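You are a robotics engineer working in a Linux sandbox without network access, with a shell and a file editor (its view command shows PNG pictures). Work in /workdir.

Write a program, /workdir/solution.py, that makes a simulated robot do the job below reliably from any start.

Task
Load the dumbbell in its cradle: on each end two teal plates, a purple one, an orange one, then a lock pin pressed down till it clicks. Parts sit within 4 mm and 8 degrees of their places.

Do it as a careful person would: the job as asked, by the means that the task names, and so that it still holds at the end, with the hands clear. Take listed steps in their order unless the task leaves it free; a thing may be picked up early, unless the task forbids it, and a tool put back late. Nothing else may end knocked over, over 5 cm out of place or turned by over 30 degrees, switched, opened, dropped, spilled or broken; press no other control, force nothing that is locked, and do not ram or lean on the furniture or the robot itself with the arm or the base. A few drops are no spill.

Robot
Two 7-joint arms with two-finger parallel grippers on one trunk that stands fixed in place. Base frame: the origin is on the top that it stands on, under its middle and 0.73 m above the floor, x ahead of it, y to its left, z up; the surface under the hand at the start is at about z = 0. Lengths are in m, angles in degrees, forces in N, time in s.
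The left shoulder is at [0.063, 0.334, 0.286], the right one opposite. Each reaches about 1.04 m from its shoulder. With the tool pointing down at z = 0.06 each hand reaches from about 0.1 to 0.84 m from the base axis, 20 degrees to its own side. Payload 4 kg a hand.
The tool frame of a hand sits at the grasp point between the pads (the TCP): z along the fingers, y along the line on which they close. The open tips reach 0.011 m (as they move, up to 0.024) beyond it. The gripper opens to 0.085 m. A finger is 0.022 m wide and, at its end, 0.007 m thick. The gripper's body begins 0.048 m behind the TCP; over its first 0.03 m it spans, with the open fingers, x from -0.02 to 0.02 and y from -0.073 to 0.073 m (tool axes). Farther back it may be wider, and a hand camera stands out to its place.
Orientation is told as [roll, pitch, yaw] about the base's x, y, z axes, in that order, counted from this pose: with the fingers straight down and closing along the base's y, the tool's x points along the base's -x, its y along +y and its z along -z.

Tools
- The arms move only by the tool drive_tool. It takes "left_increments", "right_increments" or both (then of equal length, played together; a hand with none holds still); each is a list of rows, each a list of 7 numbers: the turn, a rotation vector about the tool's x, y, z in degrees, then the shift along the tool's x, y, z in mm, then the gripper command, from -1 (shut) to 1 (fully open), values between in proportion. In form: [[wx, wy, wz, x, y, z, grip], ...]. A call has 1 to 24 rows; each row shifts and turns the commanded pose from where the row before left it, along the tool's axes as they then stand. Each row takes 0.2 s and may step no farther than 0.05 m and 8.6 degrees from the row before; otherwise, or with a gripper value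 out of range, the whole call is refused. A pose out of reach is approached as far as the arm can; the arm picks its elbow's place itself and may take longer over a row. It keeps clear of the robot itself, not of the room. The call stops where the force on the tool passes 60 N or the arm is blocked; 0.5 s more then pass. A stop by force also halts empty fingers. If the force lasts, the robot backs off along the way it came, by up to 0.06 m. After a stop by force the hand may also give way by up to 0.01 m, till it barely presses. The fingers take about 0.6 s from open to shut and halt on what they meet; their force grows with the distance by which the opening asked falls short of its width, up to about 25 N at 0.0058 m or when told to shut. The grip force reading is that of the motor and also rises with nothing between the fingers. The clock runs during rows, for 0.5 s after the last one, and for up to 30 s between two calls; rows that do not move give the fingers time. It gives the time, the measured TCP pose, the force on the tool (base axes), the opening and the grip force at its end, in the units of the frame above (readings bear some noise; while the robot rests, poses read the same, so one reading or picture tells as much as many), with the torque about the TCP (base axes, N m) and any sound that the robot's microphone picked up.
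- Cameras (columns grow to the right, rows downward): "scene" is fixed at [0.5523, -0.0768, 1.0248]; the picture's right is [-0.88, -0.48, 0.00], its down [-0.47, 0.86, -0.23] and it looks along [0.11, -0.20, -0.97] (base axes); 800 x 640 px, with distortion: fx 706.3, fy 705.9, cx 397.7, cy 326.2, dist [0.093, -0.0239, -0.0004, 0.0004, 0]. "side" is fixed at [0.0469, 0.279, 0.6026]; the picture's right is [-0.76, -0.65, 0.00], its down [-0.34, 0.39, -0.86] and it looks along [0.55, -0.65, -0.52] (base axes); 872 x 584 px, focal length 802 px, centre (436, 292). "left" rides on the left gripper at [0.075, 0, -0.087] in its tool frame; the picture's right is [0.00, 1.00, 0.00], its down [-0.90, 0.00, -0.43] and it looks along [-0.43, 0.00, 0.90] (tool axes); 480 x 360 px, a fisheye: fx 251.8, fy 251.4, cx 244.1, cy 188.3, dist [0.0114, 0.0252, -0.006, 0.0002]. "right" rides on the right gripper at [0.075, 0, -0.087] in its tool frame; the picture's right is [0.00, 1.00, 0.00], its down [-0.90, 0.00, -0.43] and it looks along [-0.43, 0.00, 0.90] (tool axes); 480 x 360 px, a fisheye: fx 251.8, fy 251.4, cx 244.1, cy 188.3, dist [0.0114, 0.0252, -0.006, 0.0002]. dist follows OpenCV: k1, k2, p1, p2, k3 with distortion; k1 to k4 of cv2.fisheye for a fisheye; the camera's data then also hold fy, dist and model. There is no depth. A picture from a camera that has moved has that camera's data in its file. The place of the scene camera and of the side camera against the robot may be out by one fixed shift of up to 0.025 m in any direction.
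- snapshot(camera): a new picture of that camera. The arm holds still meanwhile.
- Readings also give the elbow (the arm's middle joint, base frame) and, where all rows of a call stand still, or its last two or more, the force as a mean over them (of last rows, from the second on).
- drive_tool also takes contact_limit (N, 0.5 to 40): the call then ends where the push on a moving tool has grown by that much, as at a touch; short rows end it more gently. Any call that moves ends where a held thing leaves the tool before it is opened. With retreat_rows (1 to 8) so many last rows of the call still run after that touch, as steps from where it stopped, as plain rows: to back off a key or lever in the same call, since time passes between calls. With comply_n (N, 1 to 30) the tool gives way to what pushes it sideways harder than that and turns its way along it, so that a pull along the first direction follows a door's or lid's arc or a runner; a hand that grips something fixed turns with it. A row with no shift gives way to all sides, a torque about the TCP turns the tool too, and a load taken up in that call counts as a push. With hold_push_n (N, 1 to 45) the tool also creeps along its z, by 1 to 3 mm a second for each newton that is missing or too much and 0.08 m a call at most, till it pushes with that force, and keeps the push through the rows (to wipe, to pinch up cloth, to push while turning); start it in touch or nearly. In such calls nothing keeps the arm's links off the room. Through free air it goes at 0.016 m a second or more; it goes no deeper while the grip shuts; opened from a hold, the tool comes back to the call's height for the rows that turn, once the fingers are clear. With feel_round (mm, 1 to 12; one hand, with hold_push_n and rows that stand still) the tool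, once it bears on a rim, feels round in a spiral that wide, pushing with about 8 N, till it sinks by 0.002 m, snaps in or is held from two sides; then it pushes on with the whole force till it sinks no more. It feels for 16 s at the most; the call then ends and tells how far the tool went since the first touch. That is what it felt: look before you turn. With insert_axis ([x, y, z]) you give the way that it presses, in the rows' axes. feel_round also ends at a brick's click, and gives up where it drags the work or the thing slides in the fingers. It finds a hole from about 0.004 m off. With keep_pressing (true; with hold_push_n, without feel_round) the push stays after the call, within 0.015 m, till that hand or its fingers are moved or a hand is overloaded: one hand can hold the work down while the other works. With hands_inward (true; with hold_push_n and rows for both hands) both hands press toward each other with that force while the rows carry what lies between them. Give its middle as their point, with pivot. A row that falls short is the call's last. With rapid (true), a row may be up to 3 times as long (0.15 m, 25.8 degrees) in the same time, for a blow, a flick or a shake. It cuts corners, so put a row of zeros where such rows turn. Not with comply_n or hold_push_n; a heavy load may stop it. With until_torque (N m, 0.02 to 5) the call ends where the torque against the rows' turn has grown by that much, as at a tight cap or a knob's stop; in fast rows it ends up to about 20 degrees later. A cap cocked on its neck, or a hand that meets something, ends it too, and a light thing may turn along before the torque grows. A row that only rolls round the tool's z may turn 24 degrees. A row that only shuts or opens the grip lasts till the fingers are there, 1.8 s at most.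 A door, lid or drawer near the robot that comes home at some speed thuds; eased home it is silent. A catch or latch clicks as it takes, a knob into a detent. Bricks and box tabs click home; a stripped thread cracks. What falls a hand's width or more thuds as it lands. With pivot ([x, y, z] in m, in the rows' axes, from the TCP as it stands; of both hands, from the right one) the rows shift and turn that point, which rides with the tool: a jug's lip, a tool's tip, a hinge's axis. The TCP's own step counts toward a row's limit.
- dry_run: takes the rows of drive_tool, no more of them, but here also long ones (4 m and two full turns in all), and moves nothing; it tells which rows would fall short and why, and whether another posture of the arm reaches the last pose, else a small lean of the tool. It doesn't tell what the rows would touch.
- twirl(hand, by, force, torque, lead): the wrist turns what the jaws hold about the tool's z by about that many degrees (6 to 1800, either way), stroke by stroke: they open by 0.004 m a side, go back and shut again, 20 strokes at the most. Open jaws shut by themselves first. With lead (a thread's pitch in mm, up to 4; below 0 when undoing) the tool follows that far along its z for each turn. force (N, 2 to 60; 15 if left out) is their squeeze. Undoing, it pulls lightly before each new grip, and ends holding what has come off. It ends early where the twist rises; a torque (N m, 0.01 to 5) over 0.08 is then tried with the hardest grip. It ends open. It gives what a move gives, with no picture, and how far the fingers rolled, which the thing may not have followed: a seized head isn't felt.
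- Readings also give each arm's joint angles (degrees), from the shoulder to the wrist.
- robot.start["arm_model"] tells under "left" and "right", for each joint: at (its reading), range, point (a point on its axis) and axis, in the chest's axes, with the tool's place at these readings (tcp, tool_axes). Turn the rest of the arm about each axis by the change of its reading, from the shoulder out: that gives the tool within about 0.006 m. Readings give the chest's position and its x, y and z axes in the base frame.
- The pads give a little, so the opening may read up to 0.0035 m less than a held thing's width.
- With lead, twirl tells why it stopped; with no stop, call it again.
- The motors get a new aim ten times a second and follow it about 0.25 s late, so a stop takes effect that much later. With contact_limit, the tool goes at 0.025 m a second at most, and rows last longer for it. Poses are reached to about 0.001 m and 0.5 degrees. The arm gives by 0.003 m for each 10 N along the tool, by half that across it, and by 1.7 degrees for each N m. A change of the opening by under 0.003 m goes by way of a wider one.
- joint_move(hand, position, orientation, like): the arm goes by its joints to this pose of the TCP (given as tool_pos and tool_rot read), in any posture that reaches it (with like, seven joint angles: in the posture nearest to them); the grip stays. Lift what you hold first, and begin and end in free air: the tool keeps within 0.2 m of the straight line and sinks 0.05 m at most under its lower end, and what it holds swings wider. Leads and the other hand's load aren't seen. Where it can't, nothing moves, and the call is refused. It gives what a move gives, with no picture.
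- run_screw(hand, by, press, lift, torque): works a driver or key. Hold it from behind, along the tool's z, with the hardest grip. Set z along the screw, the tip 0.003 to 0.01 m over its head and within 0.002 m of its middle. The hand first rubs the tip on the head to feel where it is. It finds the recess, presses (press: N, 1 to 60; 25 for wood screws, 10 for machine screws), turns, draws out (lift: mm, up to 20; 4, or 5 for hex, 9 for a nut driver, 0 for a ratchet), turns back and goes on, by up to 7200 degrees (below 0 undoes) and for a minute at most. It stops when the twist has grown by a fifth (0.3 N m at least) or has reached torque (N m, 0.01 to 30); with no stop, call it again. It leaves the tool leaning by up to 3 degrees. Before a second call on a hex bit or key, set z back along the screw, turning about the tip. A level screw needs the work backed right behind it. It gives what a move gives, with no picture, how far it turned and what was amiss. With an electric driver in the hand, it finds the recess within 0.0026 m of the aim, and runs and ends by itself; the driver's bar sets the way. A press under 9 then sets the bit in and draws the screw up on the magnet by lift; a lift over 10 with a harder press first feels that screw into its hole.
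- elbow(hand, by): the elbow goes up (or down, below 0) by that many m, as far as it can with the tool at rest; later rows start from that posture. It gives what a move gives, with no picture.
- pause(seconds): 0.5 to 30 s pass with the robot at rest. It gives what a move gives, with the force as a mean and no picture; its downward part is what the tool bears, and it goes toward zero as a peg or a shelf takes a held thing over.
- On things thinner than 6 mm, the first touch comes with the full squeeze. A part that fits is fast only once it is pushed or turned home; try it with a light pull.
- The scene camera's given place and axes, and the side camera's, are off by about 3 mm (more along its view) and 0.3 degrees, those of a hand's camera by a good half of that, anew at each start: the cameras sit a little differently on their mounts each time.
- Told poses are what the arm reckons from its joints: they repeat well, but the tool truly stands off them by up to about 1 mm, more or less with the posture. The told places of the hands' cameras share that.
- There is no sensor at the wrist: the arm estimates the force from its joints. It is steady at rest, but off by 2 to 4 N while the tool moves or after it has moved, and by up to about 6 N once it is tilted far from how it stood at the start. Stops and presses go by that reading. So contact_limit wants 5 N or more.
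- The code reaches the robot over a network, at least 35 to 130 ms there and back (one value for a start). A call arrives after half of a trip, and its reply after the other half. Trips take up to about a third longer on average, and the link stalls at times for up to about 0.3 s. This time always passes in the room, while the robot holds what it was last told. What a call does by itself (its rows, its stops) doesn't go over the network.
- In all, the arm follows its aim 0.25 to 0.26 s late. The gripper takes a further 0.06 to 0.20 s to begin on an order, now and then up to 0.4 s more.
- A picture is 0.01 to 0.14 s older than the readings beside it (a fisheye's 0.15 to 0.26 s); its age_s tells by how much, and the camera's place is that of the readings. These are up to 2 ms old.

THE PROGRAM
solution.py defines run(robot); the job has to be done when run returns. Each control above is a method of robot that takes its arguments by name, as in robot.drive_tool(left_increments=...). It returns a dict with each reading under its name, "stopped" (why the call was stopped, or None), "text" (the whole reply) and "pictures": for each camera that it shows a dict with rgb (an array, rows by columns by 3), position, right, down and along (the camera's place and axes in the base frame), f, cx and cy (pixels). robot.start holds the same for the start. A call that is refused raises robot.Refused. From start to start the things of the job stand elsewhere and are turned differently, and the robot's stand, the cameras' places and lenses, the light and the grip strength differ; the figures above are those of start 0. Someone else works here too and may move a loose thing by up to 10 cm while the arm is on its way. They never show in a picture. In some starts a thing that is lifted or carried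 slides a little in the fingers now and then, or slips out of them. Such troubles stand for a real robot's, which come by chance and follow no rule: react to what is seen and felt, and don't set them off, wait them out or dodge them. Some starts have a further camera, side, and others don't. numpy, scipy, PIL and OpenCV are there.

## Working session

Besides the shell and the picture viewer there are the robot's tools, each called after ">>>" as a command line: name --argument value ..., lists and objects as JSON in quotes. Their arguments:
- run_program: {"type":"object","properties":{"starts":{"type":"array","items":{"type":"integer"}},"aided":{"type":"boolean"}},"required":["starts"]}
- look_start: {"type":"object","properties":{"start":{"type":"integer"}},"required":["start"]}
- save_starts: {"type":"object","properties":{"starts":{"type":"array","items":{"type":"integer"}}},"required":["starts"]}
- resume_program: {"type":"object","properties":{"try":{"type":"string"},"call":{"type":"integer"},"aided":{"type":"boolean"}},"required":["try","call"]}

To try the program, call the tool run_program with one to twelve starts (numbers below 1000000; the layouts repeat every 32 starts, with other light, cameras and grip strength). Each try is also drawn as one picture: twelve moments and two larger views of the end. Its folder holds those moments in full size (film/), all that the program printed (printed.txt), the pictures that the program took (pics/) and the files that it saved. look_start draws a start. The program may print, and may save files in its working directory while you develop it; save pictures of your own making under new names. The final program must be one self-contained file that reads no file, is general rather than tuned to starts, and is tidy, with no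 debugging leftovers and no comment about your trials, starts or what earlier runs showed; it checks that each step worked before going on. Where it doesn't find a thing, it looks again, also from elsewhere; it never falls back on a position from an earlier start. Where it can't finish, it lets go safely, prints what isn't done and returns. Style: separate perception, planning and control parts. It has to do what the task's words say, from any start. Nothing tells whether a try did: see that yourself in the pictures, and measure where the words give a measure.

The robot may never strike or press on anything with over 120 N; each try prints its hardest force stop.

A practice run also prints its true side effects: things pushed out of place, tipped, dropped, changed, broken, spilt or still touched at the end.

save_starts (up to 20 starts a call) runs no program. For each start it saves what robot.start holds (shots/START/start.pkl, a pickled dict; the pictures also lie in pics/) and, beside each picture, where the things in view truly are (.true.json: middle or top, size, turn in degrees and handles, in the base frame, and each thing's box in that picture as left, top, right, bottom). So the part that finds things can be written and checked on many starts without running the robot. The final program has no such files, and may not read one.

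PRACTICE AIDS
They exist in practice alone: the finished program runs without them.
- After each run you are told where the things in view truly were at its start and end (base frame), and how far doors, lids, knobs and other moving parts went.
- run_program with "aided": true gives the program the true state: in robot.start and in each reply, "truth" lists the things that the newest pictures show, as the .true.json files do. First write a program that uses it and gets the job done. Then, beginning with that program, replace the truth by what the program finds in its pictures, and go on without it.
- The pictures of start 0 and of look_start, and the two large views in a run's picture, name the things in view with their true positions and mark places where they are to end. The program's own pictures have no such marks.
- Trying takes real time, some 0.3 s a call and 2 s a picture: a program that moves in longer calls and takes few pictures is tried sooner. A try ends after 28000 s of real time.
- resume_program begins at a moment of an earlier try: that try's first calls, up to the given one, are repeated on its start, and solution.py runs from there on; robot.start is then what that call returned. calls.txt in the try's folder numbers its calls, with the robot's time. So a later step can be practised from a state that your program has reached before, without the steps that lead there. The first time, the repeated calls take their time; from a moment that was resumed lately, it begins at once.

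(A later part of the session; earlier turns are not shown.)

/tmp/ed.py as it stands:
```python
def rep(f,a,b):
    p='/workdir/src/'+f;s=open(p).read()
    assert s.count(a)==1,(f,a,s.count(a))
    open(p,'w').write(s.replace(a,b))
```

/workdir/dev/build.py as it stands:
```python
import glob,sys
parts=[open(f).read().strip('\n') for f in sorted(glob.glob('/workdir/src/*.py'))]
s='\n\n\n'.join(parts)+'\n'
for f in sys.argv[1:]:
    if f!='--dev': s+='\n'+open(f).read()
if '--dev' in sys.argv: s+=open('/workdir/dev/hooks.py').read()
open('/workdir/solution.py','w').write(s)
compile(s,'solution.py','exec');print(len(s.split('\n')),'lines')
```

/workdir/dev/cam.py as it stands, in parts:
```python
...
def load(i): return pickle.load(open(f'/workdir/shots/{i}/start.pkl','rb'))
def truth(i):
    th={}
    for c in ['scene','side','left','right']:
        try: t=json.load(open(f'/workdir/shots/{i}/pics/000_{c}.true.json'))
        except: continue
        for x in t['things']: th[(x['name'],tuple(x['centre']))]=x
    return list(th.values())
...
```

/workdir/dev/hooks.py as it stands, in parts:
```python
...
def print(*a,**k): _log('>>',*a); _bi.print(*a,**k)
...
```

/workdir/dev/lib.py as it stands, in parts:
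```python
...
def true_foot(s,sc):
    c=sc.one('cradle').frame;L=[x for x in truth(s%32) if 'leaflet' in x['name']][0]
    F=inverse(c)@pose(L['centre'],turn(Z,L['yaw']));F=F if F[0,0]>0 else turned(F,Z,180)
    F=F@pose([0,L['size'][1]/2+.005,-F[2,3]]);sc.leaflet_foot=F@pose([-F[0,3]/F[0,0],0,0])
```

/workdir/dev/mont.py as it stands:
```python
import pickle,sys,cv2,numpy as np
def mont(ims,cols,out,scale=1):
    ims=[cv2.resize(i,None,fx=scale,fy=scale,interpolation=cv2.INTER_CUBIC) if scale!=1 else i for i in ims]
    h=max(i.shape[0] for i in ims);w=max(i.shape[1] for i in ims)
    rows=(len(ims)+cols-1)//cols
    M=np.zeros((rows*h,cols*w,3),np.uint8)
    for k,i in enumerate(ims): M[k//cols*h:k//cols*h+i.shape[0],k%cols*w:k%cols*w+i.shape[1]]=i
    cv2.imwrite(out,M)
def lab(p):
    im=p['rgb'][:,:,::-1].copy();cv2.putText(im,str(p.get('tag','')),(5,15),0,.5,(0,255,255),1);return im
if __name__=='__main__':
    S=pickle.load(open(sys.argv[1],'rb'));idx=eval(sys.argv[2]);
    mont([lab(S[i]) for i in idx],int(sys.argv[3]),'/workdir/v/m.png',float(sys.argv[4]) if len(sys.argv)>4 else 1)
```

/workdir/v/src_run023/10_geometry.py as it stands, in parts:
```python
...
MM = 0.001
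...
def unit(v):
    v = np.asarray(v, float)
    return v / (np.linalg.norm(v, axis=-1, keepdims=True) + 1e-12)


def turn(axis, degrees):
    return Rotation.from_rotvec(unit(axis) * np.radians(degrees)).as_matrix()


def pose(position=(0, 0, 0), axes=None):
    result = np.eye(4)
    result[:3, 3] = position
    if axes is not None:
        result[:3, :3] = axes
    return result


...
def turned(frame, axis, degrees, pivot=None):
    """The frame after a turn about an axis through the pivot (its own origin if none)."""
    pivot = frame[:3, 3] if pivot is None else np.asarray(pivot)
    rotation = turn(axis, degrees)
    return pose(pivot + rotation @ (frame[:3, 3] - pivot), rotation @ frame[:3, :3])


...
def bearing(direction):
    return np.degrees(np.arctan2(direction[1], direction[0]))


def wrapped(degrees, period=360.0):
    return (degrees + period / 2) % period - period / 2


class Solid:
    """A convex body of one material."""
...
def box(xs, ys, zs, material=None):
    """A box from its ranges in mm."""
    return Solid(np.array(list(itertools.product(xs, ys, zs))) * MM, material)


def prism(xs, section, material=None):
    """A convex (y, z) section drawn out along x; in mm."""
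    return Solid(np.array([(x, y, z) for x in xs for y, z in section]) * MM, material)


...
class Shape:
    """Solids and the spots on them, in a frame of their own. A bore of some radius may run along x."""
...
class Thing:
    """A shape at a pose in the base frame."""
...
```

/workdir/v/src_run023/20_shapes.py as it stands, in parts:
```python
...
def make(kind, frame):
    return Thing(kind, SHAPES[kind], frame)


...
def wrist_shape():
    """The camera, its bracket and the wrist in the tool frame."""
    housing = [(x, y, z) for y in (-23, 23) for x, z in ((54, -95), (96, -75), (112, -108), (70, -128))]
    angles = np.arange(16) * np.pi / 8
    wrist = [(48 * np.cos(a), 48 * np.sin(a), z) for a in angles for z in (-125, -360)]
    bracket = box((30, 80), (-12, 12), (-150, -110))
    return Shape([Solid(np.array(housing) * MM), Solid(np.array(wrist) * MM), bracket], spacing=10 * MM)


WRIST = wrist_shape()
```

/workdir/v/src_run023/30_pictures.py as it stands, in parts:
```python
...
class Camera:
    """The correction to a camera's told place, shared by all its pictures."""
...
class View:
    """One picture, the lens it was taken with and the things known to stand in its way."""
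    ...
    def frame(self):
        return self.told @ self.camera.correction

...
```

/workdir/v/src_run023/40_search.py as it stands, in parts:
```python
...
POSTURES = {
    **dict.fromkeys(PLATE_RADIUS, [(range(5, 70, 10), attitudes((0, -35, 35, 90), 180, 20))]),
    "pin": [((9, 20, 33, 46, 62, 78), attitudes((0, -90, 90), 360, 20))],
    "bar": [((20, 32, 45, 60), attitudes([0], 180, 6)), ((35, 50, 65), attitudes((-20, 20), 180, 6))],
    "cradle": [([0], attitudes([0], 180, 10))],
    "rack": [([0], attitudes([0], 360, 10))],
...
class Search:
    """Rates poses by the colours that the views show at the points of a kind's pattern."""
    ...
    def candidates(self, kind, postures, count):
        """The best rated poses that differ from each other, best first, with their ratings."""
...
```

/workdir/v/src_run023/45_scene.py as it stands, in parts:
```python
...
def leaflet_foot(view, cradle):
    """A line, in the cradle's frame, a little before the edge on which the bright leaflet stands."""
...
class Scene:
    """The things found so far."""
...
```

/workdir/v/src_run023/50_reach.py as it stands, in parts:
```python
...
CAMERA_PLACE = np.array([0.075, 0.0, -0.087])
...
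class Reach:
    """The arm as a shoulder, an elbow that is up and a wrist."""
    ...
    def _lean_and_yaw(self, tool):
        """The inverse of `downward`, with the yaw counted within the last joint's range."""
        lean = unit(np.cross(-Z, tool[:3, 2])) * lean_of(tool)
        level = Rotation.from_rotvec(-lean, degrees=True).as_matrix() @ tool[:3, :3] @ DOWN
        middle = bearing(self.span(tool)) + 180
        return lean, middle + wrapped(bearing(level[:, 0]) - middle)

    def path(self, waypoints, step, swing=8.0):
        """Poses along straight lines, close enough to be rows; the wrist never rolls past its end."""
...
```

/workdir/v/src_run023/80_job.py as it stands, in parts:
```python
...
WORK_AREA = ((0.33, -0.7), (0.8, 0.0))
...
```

```bash
cd /workdir; cat > dev/t_links.py <<'EOF'
exec(open('/workdir/dev/lib.py').read())
import re
st=load(0);m=st['arm_model']['right'];chest=np.array(st['chest position'])
P0=np.array(m['point'],float);A0=unit(np.array(m['axis'],float));Q0=np.array(m['at'])
def fk(q):
    P=np.vstack([P0,m['tcp']]);A=A0.copy()
    for i in range(7):
        R=turn(A[i],q[i]-Q0[i]);P[i+1:]=(P[i+1:]-P[i])@R.T+P[i];A[i+1:]=A[i+1:]@R.T
    return P+chest,A
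def leaflet(s):
    L=[x for x in truth(s%32) if 'leaflet' in x['name']][0]
    F=pose(np.r_[L['centre'][:2],0],turn(Z,wrapped(L['yaw'],180)));w,d,h=np.array(L['size'])*1e3
    return Thing('leaf',Shape([prism((-w/2,w/2),[(d/2,0),(-d/2,h),(-d/2,0)])]),F)
def dist(th,p):
    sk=th.skin
    return np.linalg.norm(sk[:,None]-p[None],axis=-1).min()
if __name__=='__main__':
  for d in sorted(sum((glob.glob('/workdir/runs/%s*'%r) for r in sys.argv[1:]),[])):
    s=int(d.split('start')[1].split('_')[0]);L=leaflet(s);L.shape.spacing=.008;best=[]
    if not os.path.exists(d+'/log.txt'): continue
    for l in open(d+'/log.txt'):
        g=re.search(r"\[(\d+)\] (drive|elbow|joint).* t ([\d.]+) (\[.*?\]) (\[.*?\]).* q (\[.*?\])",l)
        if not g or int(g[1])<3: continue
        q=eval(g[6]);P,A=fk(q)
        if np.linalg.norm(P[-1]*1e3-eval(g[4]))>30: continue
        seg=lambda a,b: a+np.linspace(0,1,12)[:,None]*(b-a)
        best.append((min(dist(L,seg(P[3],P[5])),dist(L,seg(P[5],P[6]))),dist(L,seg(P[3],P[5])),dist(L,seg(P[5],P[6])),g[1],g[4],g[5],q,P[3].round(2),P[5].round(3)))
    best.sort(key=lambda e:e[0]);b=best[0]
    print(os.path.basename(d),'fore %.0f hand %.0f'%(b[1]*1e3,b[2]*1e3),*b[3:])
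EOF
export OMP_NUM_THREADS=1; python3 dev/t_links.py 022 021 017
```

```text
017_start17 fore 202 hand 109 362 [710.8, -538.6, 37.3] [5.6, 0.1, -79.5] [-30, 66, -29, 52, 26, 62, 107] [ 0.39 -0.53  0.46] [ 0.68  -0.55   0.343]
017_start18 fore 197 hand 285 317 [428.6, -415.1, 101.0] [-0.1, -0.1, -89.9] [-59, 71, -94, 115, 71, 86, 34] [ 0.25 -0.68  0.43] [ 0.427 -0.415  0.41 ]
017_start21 fore 138 hand 244 174 [434.5, -464.8, 98.3] [-0.3, -0.4, -89.8] [114, -79, 79, 114, 75, 96, 40] [ 0.24 -0.7   0.37] [ 0.437 -0.462  0.408]
017_start24 fore 312 hand 213 225 [636.5, -415.3, 74.9] [-0.2, -0.1, -179.7] [-5, 50, 8, 74, -7, 57, 14] [ 0.38 -0.36  0.56] [ 0.636 -0.422  0.381]
017_start25 fore 275 hand 206 37 [448.3, -379.8, 41.3] [0.1, -14.8, 119.2] [-18, 41, -3, 107, -12, 44, -36] [ 0.32 -0.42  0.6 ] [ 0.485 -0.451  0.338]
017_start26 fore 372 hand 273 99 [620.3, -416.0, 75.9] [-0.1, 0.1, 179.9] [-19, 50, -18, 78, 17, 56, -3] [ 0.36 -0.44  0.56] [ 0.618 -0.421  0.377]
017_start27 fore 289 hand 193 212 [670.3, -515.5, 75.4] [-0.1, 0.0, 180.0] [-23, 58, -14, 57, 12, 66, 10] [ 0.39 -0.47  0.51] [ 0.67  -0.519  0.385]
017_start28 fore 232 hand 179 26 [611.9, -470.7, 131.0] [0.0, -19.1, 89.1] [-6, 53, 39, 68, -46, 83, -43] [ 0.4  -0.37  0.54] [ 0.609 -0.574  0.423]
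017_start29 fore 263 hand 190 253 [407.3, -442.7, 67.1] [-0.3, 10.0, -90.0] [-42, 35, -22, 116, 6, 36, 108] [ 0.23 -0.49  0.63] [ 0.408 -0.501  0.37 ]
017_start3 fore 148 hand 132 70 [538.1, -452.0, 120.1] [-33.1, 0.2, 179.3] [-56, 57, -48, 79, 8, 67, 15] [ 0.25 -0.62  0.52] [ 0.533 -0.627  0.383]
017_start31 fore 250 hand 202 185 [813.8, -422.2, 71.9] [0.3, 30.3, -134.9] [-31, 72, -44, 46, 18, 54, 56] [ 0.4  -0.54  0.42] [ 0.701 -0.535  0.337]
017_start8 fore 252 hand 178 116 [563.2, -418.7, 75.5] [-10.1, -0.3, 180.0] [-10, 44, 10, 89, -21, 53, 31] [ 0.35 -0.39  0.59] [ 0.563 -0.473  0.376]
021_start1 fore 328 hand 233 46 [325.8, -515.9, 52.8] [0.2, -14.8, 179.7] [-22, 35, 9, 117, 3, 41, 27] [ 0.28 -0.43  0.63] [ 0.403 -0.515  0.354]
021_start10 fore 243 hand 144 72 [335.7, -474.8, 13.0] [0.1, -0.1, -165.1] [-26, 35, 2, 132, -6, 12, 49] [ 0.27 -0.44  0.63] [ 0.337 -0.473  0.324]
021_start12 fore 292 hand 201 45 [334.0, -415.4, 53.1] [0.0, -15.3, -179.9] [-5, 34, 12, 122, -4, 40, 19] [ 0.29 -0.36  0.63] [ 0.414 -0.416  0.349]
021_start13 fore 229 hand 130 60 [347.3, -448.4, 13.3] [-0.1, 0.1, -150.0] [-19, 35, 5, 132, -13, 13, 66] [ 0.29 -0.41  0.63] [ 0.349 -0.45   0.324]
021_start16 fore 284 hand 189 55 [335.4, -435.1, 53.1] [0.2, -15.4, 179.8] [-10, 34, 8, 120, 0, 40, 18] [ 0.29 -0.38  0.63] [ 0.42  -0.431  0.353]
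021_start17 fore 187 hand 168 293 [736.8, -377.6, 28.2] [-0.1, 30.1, -89.8] [-20, 76, -12, 31, -17, 82, 110] [ 0.44 -0.47  0.39] [ 0.736 -0.54   0.302]
021_start18 fore 305 hand 208 202 [363.2, -451.2, 15.5] [0.1, 0.1, 74.9] [-6, 37, 21, 130, -39, 20, -44] [ 0.31 -0.36  0.62] [ 0.364 -0.449  0.323]
021_start2 fore 264 hand 165 69 [266.1, -531.2, 15.4] [0.1, -0.1, -179.9] [-41, 34, 4, 136, -13, 10, 58] [ 0.23 -0.49  0.63] [ 0.27  -0.531  0.325]
021_start29 fore 260 hand 188 290 [676.9, -418.9, 74.9] [-10.3, -0.1, 179.9] [-13, 57, 1, 59, -12, 67, 18] [ 0.4  -0.41  0.51] [ 0.678 -0.477  0.377]
021_start4 fore 268 hand 169 68 [291.5, -507.3, 15.4] [0.0, 0.0, -119.7] [-35, 34, 3, 136, -10, 10, 108] [ 0.25 -0.47  0.63] [ 0.292 -0.505  0.325]
021_start5 fore 251 hand 200 80 [672.3, -467.6, 136.3] [0.0, -19.4, 94.3] [-14, 59, 21, 46, -34, 88, -54] [ 0.41 -0.42  0.5 ] [ 0.68  -0.568  0.43 ]
021_start8 fore 289 hand 190 318 [506.6, -415.8, 75.6] [0.2, -0.3, -179.9] [-15, 37, -6, 102, 6, 41, 5] [ 0.3  -0.4   0.62] [ 0.51  -0.416  0.386]
022_start131 fore 91 hand 85 71 [540.1, -460.0, 110.2] [-41.8, 0.5, 179.8] [-48, 56, -24, 74, -16, 74, 37] [ 0.29 -0.59  0.52] [ 0.534 -0.673  0.345]
022_start136 fore 287 hand 188 146 [521.2, -416.0, 75.6] [0.1, 0.3, 179.8] [-14, 38, -4, 100, 4, 42, 7] [ 0.31 -0.4   0.62] [ 0.519 -0.421  0.385]
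022_start138 fore 151 hand 151 386 [642.3, -311.7, 91.7] [-0.1, 60.9, -75.8] [-25, 78, -15, 38, -35, 100, 126] [ 0.43 -0.51  0.37] [ 0.709 -0.577  0.245]
022_start139 fore 110 hand 110 189 [412.2, -535.1, 138.4] [-38.9, 37.8, -116.2] [-50, 61, -18, 63, -7, 105, 113] [ 0.29 -0.62  0.49] [ 0.525 -0.749  0.33 ]
022_start145 fore 278 hand 208 56 [751.9, -381.5, 27.7] [0.1, 15.0, -134.8] [-15, 63, -12, 58, -2, 51, 56] [ 0.42 -0.43  0.48] [ 0.693 -0.442  0.323]
022_start146 fore 257 hand 210 58 [339.2, -403.2, 32.9] [-20.1, 1.0, -178.7] [-30, 36, 4, 129, -38, 32, 71] [ 0.27 -0.46  0.63] [ 0.337 -0.508  0.323]
022_start149 fore 314 hand 216 64 [540.2, -464.9, 66.6] [0.1, 0.3, 179.8] [-8, 42, 13, 95, -12, 45, 26] [ 0.34 -0.37  0.6 ] [ 0.537 -0.468  0.372]
022_start150 fore 98 hand 98 318 [289.1, -401.0, 81.7] [-39.3, 37.9, -116.8] [-60, 55, -30, 106, -1, 71, 109] [ 0.23 -0.63  0.53] [ 0.4   -0.619  0.268]
022_start157 fore 310 hand 211 252 [674.9, -415.9, 75.1] [0.0, -0.1, -179.8] [3, 56, 25, 64, -22, 65, 22] [ 0.41 -0.32  0.52] [ 0.675 -0.417  0.381]
022_start158 fore 304 hand 209 38 [740.7, -408.8, 25.2] [-0.1, 0.3, 179.9] [-3, 68, 12, 43, -12, 70, 12] [ 0.45 -0.36  0.44] [ 0.739 -0.409  0.333]
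022_start159 fore 275 hand 177 285 [745.1, -517.2, 75.3] [0.2, 0.3, -179.9] [-16, 71, -1, 27, 1, 82, 15] [ 0.44 -0.44  0.42] [ 0.742 -0.522  0.379]
022_start160 fore 252 hand 155 64 [341.4, -394.0, 27.8] [-0.1, -0.9, 44.8] [4, 33, 24, 137, -49, 18, -71] [ 0.29 -0.32  0.64] [ 0.338 -0.398  0.336]
```

```bash
cd /workdir; python3 - <<'EOF'
exec(open('/workdir/dev/lib.py').read())
st=load(0)
for n in (50,55,65,70,74,79,83,92):
    d=json.load(open('/workdir/runs/023_start227/pics/%03d_right.json'%n))
    C=np.column_stack([d['right'],d['down'],d['along']])
    own=np.column_stack([[0,1,0],[-.9,0,-.43],[-.43,0,.9]])
    Rt=Rotation.from_matrix(C@np.linalg.inv(own)).as_matrix()
    T=pose(np.array(d['position'])-Rt@CAMERA_PLACE,Rt)
    l,y=Reach(st,'right')._lean_and_yaw(T)
    print(n,T[:3,3].round(3),l.round(0),round(y),'wrist',(T[:3,3]-.31*T[:3,2]).round(3))
EOF
grep -n "\[6[0-9]\]\|\[7[0-6]\]\|STEP" runs/022_start131/log.txt | sed -n 1,24p | cut -c1-230
```

```text
50 [ 0.547 -0.33   0.068] [ 0. -0.  0.] 184 wrist [ 0.546 -0.33   0.378]
55 [ 0.538 -0.412  0.123] [-9. -1.  0.] 180 wrist [ 0.534 -0.362  0.429]
65 [ 0.539 -0.454  0.173] [ 9.  0. -0.] 90 wrist [ 0.54  -0.504  0.479]
70 [ 0.539 -0.378  0.173] [-9.  0.  0.] 270 wrist [ 0.539 -0.327  0.479]
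74 [ 0.539 -0.36   0.122] [-45.  -0.   0.] 180 wrist [ 0.539 -0.14   0.341]
79 [ 0.538 -0.41   0.102] [-45.   0.   0.] 180 wrist [ 0.54  -0.191  0.321]
83 [ 0.539 -0.42   0.105] [44. -1.  0.] 179 wrist [ 0.532 -0.633  0.329]
92 [ 0.539 -0.454  0.166] [10. -0.  0.] 90 wrist [ 0.538 -0.507  0.471]
39:STEP Transfer bar [548.1, -330.1, 20.5] -> cradle y184 l0|y180 l9 short 0 cost 1.5 cpu 24
71:STEP Transfer bar [540.9, -416.3, 66.2] -> cradle y180 l45|y180 l42 short 0 cost 0.0 cpu 26
74:  [60] shot 14 right
76:  [61] drive 15 {'contact_limit': 10} t 123.9 [540.3, -411.6, 71.7] [45.0, 0.1, 179.8] F [-2.1, -2.5, 0.3] gap 41.1 0.1 q [29, 52, 21, 96, 35, 52, -41] 
78:  [62] drive 1  t 125.1 [540.2, -410.5, 71.2] [44.9, 0.0, 179.8] F [-2.5, -0.8, 0.5] gap 26.4 33.8 q [29, 52, 21, 96, 35, 52, -41] 
79:  [63] drive 6  t 126.8 [540.3, -411.5, 101.6] [44.9, 0.1, 179.8] F [-1.2, -2.2, -4.2] gap 26.4 33.9 q [29, 48, 21, 96, 35, 55, -38] 
80:  [64] shot 15 right
82:  [65] drive 11  t 129.9 [540.1, -419.6, 105.8] [-41.7, 1.2, 179.1] F [0.8, 1.0, -5.7] gap 26.4 34.0 q [-46, 54, -26, 81, -18, 68, 36] 
83:  [66] drive 4  t 131.3 [539.8, -419.3, 105.6] [-41.6, 1.1, 179.1] F [0.8, 0.9, -5.4] gap 26.4 33.6 q [-46, 54, -26, 81, -18, 67, 36] 
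84:  [67] shot 16 right
86:  [68] drive 4  t 133.0 [540.4, -419.5, 93.2] [-41.5, 0.4, 179.5] F [-0.8, -0.7, -4.6] gap 26.4 33.4 q [-45, 56, -25, 81, -18, 67, 36] 
87:  [69] drive 11 {'contact_limit': 8} t 136.1 [540.5, -420.3, 65.3] [-41.5, 0.0, 179.8] F [0.1, -1.2, -1.0] gap 26.4 34.1 q [-45, 59, -24, 80, -17, 66, 38] stopped in row 11 (right hand): the force on the tool changed by as much
89:  [70] drive 1  t 137.3 [540.6, -420.0, 65.7] [-41.8, 0.5, 179.8] F [-0.2, -0.5, 1.7] gap 32.7 0.1 q [-45, 59, -25, 80, -17, 65, 38] 
90:  [71] drive 8  t 139.5 [540.1, -460.0, 110.2] [-41.8, 0.5, 179.8] F [-1.4, 0.1, -0.8] gap 32.7 0.0 q [-48, 56, -24, 74, -16, 74, 37] 
91:  [72] drive 2  t 140.5 [539.7, -459.6, 165.6] [-41.7, 0.5, 179.7] F [-2.8, -0.6, -1.2] gap 32.7 0.1 q [-48, 52, -25, 72, -17, 80, 34] 
92:  [73] drive 16  t 144.3 [540.7, -454.4, 166.5] [-0.2, -9.4, 90.0] F [-0.9, -0.8, -1.7] gap 85.2 0.1 q [-15, 35, 8, 86, -15, 64, -61] 
93:  [74] drive 4  t 145.7 [540.9, -454.0, 166.2] [-0.2, -9.5, 90.1] F [-1.2, -1.0, -1.1] gap 85.2 0.0 q [-15, 35, 8, 86, -15, 64, -61] 
94:  [75] shot 17 right
95:  [76] drive 24  t 151.2 [540.4, -380.9, 165.3] [1.1, -8.5, -97.1] F [0.1, -0.4, 0.2] gap 85.2 0.0 q [-18, 34, -28, 92, 28, 61, 63] 
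101:STEP Transfer teal [365.2, -271.7, 54.4] -> bar y266 l10|y270 l0 short 19 cost 0.0 cpu 27
128:STEP Transfer teal [695.3, -253.2, 54.6] -> bar y278 l0|y270 l0 short 19 cost 0.0 cpu 27
155:STEP Stroke teal [622.5, -415.8, 58.0]  cpu 28
167:STEP Transfer teal [275.1, -266.3, 54.6] -> bar y266 l30|y270 l0 short 20 cost 0.0 cpu 28
194:STEP Stroke teal [448.7, -415.7, 58.0]  cpu 29
```

```bash
cd /workdir; export OMP_NUM_THREADS=1 OPENBLAS_NUM_THREADS=1; cat > /tmp/e.py <<'EOF'
exec(open('/workdir/dev/ed.py').read())
rep('20_shapes.py', '''    """The camera, its bracket and the wrist in the tool frame."""
''', '''    """The camera, its bracket, the wrist and the room that its bending joint takes, in the tool frame."""
''')
rep('20_shapes.py', '''    bracket = box((30, 80), (-12, 12), (-150, -110))
    return Shape([Solid(np.array(housing) * MM), Solid(np.array(wrist) * MM), bracket], spacing=10 * MM)
''', '''    joint = [(r * np.cos(a), r * np.sin(a), z) for a in angles
             for r, z in ((48, -252), (75, -290), (75, -330), (48, -368))]
    bracket = box((30, 80), (-12, 12), (-150, -110))
    return Shape([bracket, *(Solid(np.array(corners) * MM) for corners in (housing, wrist, joint))], spacing=10 * MM)
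''')
EOF
python3 /tmp/e.py; sed -i 's/for a in angles for z in (-125, -360)\]/for a in angles for z in (-125, -255)]/' src/20_shapes.py; tail -18 src/20_shapes.py
python3 - <<'EOF'
exec(open('/workdir/dev/lib.py').read())
from PIL import Image
print(len(WRIST.skin))
for s in (224,227,231,232):
    f=sorted(glob.glob('/workdir/runs/023_start%d/pics/0*_scene.json'%s))[1]
    p=json.load(open(f));p['rgb']=np.array(Image.open(f[:-4]+'png').convert('RGB'))
    v=View(p,Camera())
    fr,r=Search([v],*WORK_AREA).candidates("cradle", *POSTURES["cradle"], 3)[0]
    c=make("cradle", fr if fr[0, 0] > 0 else turned(fr, Z, 180))
    F=leaflet_foot(v,c)
    sc=Scene();sc.things=[make(k,f) for k,f in pickle.load(open('/workdir/v/truth_scenes.pkl','rb'))[s%32][0]];true_foot(s,sc)
    print(s,(F[:2,3]*1e3).round(),round(bearing(F[:3,0]),1),'true+5',(sc.leaflet_foot[:2,3]*1e3).round(),round(bearing(sc.leaflet_foot[:3,0]),1))
EOF
cp /tmp/plan.txt /tmp/plan_before.txt; timeout 500 python3 dev/t_plan.py > /tmp/plan.txt 2>&1; for f in plan plan_before; do sort -n -k1,1 -k2,2 /tmp/$f.txt | sed 's/ t[0-9]* ok/ ok/; s/ \[[0-9]*s\]//g' > /tmp/$f.s; done; diff /tmp/plan_before.s /tmp/plan.s | cut -c1-330; grep -c " ok " /tmp/plan.txt; grep -c NOROUTE /tmp/plan.txt
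```

```text
                   link(13.5, side, (h + 25.7, tip - 51), crank)]
    body = [box((-20, 20), (-24, 24), (-70, -50)), box((-19, 19), (-43, 43), (-140, -64)),
            box((-30, 30), (-38, 38), (-145, -66))]
    return Shape(solids + body)


def wrist_shape():
    """The camera, its bracket, the wrist and the room that its bending joint takes, in the tool frame."""
    housing = [(x, y, z) for y in (-23, 23) for x, z in ((54, -95), (96, -75), (112, -108), (70, -128))]
    angles = np.arange(16) * np.pi / 8
    wrist = [(48 * np.cos(a), 48 * np.sin(a), z) for a in angles for z in (-125, -255)]
    joint = [(r * np.cos(a), r * np.sin(a), z) for a in angles
             for r, z in ((48, -252), (75, -290), (75, -330), (48, -368))]
    bracket = box((30, 80), (-12, 12), (-150, -110))
    return Shape([bracket, *(Solid(np.array(corners) * MM) for corners in (housing, wrist, joint))], spacing=10 * MM)


WRIST = wrist_shape()
1605
224 [  2. -83.] -11.0 true+5 [  0. -86.] -11.0
227 [ -1. -99.] 3.5 true+5 [   0. -103.] 5.0
231 [  -2. -111.] 10.5 true+5 [   0. -114.] 10.0
232 [   4. -115.] -17.0 true+5 [   0. -115.] -17.0
4,5c4,5
< 3 -1 ok bar>cradle(y184 l0 s500|y180 l11 s521 sh0 c2.5) bar>cradle(y180 l45 s571|y180 l45 s500 sh0 c0.0) t1 . t0 . t3 . HAUL[-30.  -4.] t1 . p2 . p0 . o4 . o0 . pin>bar pin>bar . . HAUL[30.  4.]
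< 3 1 ok bar>cradle(y184 l0 s500|y180 l11 s500 sh0 c2.5) bar>cradle(y180 l45 s500|y180 l45 s571 sh4 c0.0) bar>cradle t1 . t0 . t3 . HAUL[-30.  -4.] t1 . p2 . p0 . o4 . o0 . pin>bar pin>bar . . HAUL[30.  4.]
---
> 3 -1 ok bar>cradle(y184 l0 s500|y180 l11 s521 sh0 c2.5) bar>cradle(y180 l40 s561|y180 l50 s506 sh0 c0.0) t1 . t0 . t3 . HAUL[-30.  -4.] t1 . p2 . p0 . o4 . o0 . pin>bar pin>bar . . HAUL[30.  4.]
> 3 1 ok bar>cradle(y184 l0 s500|y180 l11 s500 sh0 c2.5) bar>cradle(y180 l50 s506|y180 l40 s561 sh0 c0.0) t1 . t0 . t3 . HAUL[-30.  -4.] t1 . p2 . p0 . o4 . o0 . pin>bar pin>bar . . HAUL[30.  4.]
16,19c16,19
< 14 -1 ok bar>cradle(y210 l25 s443|y180 l48 s498 sh0 c2.5) bar>cradle(y180 l45 s571|y180 l45 s501 sh0 c0.0) t1 . t0 . t2 . t2 . p2 . p0 . o3 . o2 . pin>bar pin>bar . .
< 14 1 ok bar>cradle(y210 l25 s310|y180 l48 s581 sh0 c1.5) bar>cradle(y180 l45 s501|y180 l45 s571 sh0 c0.0) t1 . t0 . t2 . t2 . p2 . p0 . o3 . o2 . pin>bar pin>bar . .
< 15 -1 ok bar>cradle(y186 l5 s503|y180 l6 s498 sh0 c4.0) bar>cradle(y180 l45 s572|y180 l45 s501 sh0 c0.0) t0 . t0 . t0 . HAUL[-30.  -3.] t1 . p0 . p0 . o1 . o1 . pin>bar pin>bench(y94 l0 s460|y180 l15 s398 sh0 c6.0) pin>rack(y90 l50 s371|y283 l40 s521 sh11 c4.8) pin>bar . . HAUL[30.  3.]
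< 15 1 ok bar>cradle(y186 l5 s503|y180 l16 s482 sh0 c4.0) bar>cradle(y180 l45 s501|y180 l45 s572 sh0 c0.0) t0 . t0 . t0 . HAUL[-30.  -3.] t1 . p0 . p0 . o1 . o1 . pin>bar pin>bench(y94 l0 s460|y180 l15 s398 sh0 c6.0) pin>rack(y90 l50 s371|y283 l40 s521 sh11 c4.8) pin>bar . . HAUL[30.  3.]
---
> 14 -1 ok bar>cradle(y210 l25 s443|y180 l48 s498 sh0 c2.5) bar>cradle(y180 l40 s561|y180 l50 s507 sh0 c0.0) t1 . t0 . t2 . t2 . p2 . p0 . o3 . o2 . pin>bar pin>bar . .
> 14 1 ok bar>cradle(y210 l15 s326|y360 l58 s519 sh0 c0.5) bar>cradle(y180 l40 s561|y180 l50 s507 sh0 c0.0) t1 . t0 . t2 . t2 . p2 . p0 . o3 . o2 . pin>bar pin>bar . .
> 15 -1 ok bar>cradle(y186 l5 s503|y180 l6 s498 sh0 c4.0) bar>cradle(y180 l40 s561|y180 l50 s507 sh0 c0.0) t0 . t0 . t0 . HAUL[-30.  -3.] t1 . p0 . p0 . o1 . o1 . pin>bar pin>bench(y94 l0 s460|y180 l15 s398 sh0 c6.0) pin>rack(y90 l40 s347|y290 l50 s646 sh12 c0.0) pin>bar . . HAUL[30.  3.]
> 15 1 ok bar>cradle(y186 l5 s503|y180 l16 s482 sh0 c4.0) bar>cradle(y180 l50 s507|y180 l40 s561 sh0 c0.0) t0 . t0 . t0 . HAUL[-30.  -3.] t1 . p0 . p0 . o1 . o1 . pin>bar pin>bench(y94 l0 s460|y180 l15 s398 sh0 c6.0) pin>rack(y90 l40 s347|y290 l50 s646 sh12 c0.0) pin>bar . . HAUL[30.  3.]
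36
0
```

```bash
cd /workdir; python3 dev/build.py --dev; cat dev/lg.sh
```

```text
2629 lines
#!/bin/bash
# compact log: lg.sh RUN [from] [to]
grep -v "^  \[[0-9]*\] shot" /workdir/runs/$1/log.txt | awk '!/^  \[[0-9]+\] drive/ || /stopped|lick|ound|hold_push/' | sed -E "s/q \[[^]]*\]//; s/the commanded pose now lies.*got//; s/the force on the tool changed by as much as was asked/CONTACT/; s/\(right hand\)//; s/    confirm/ c/; s/, /,/g" | cut -c1-${W:-200} | sed -n "${2:-1},${3:-9999}p"
```

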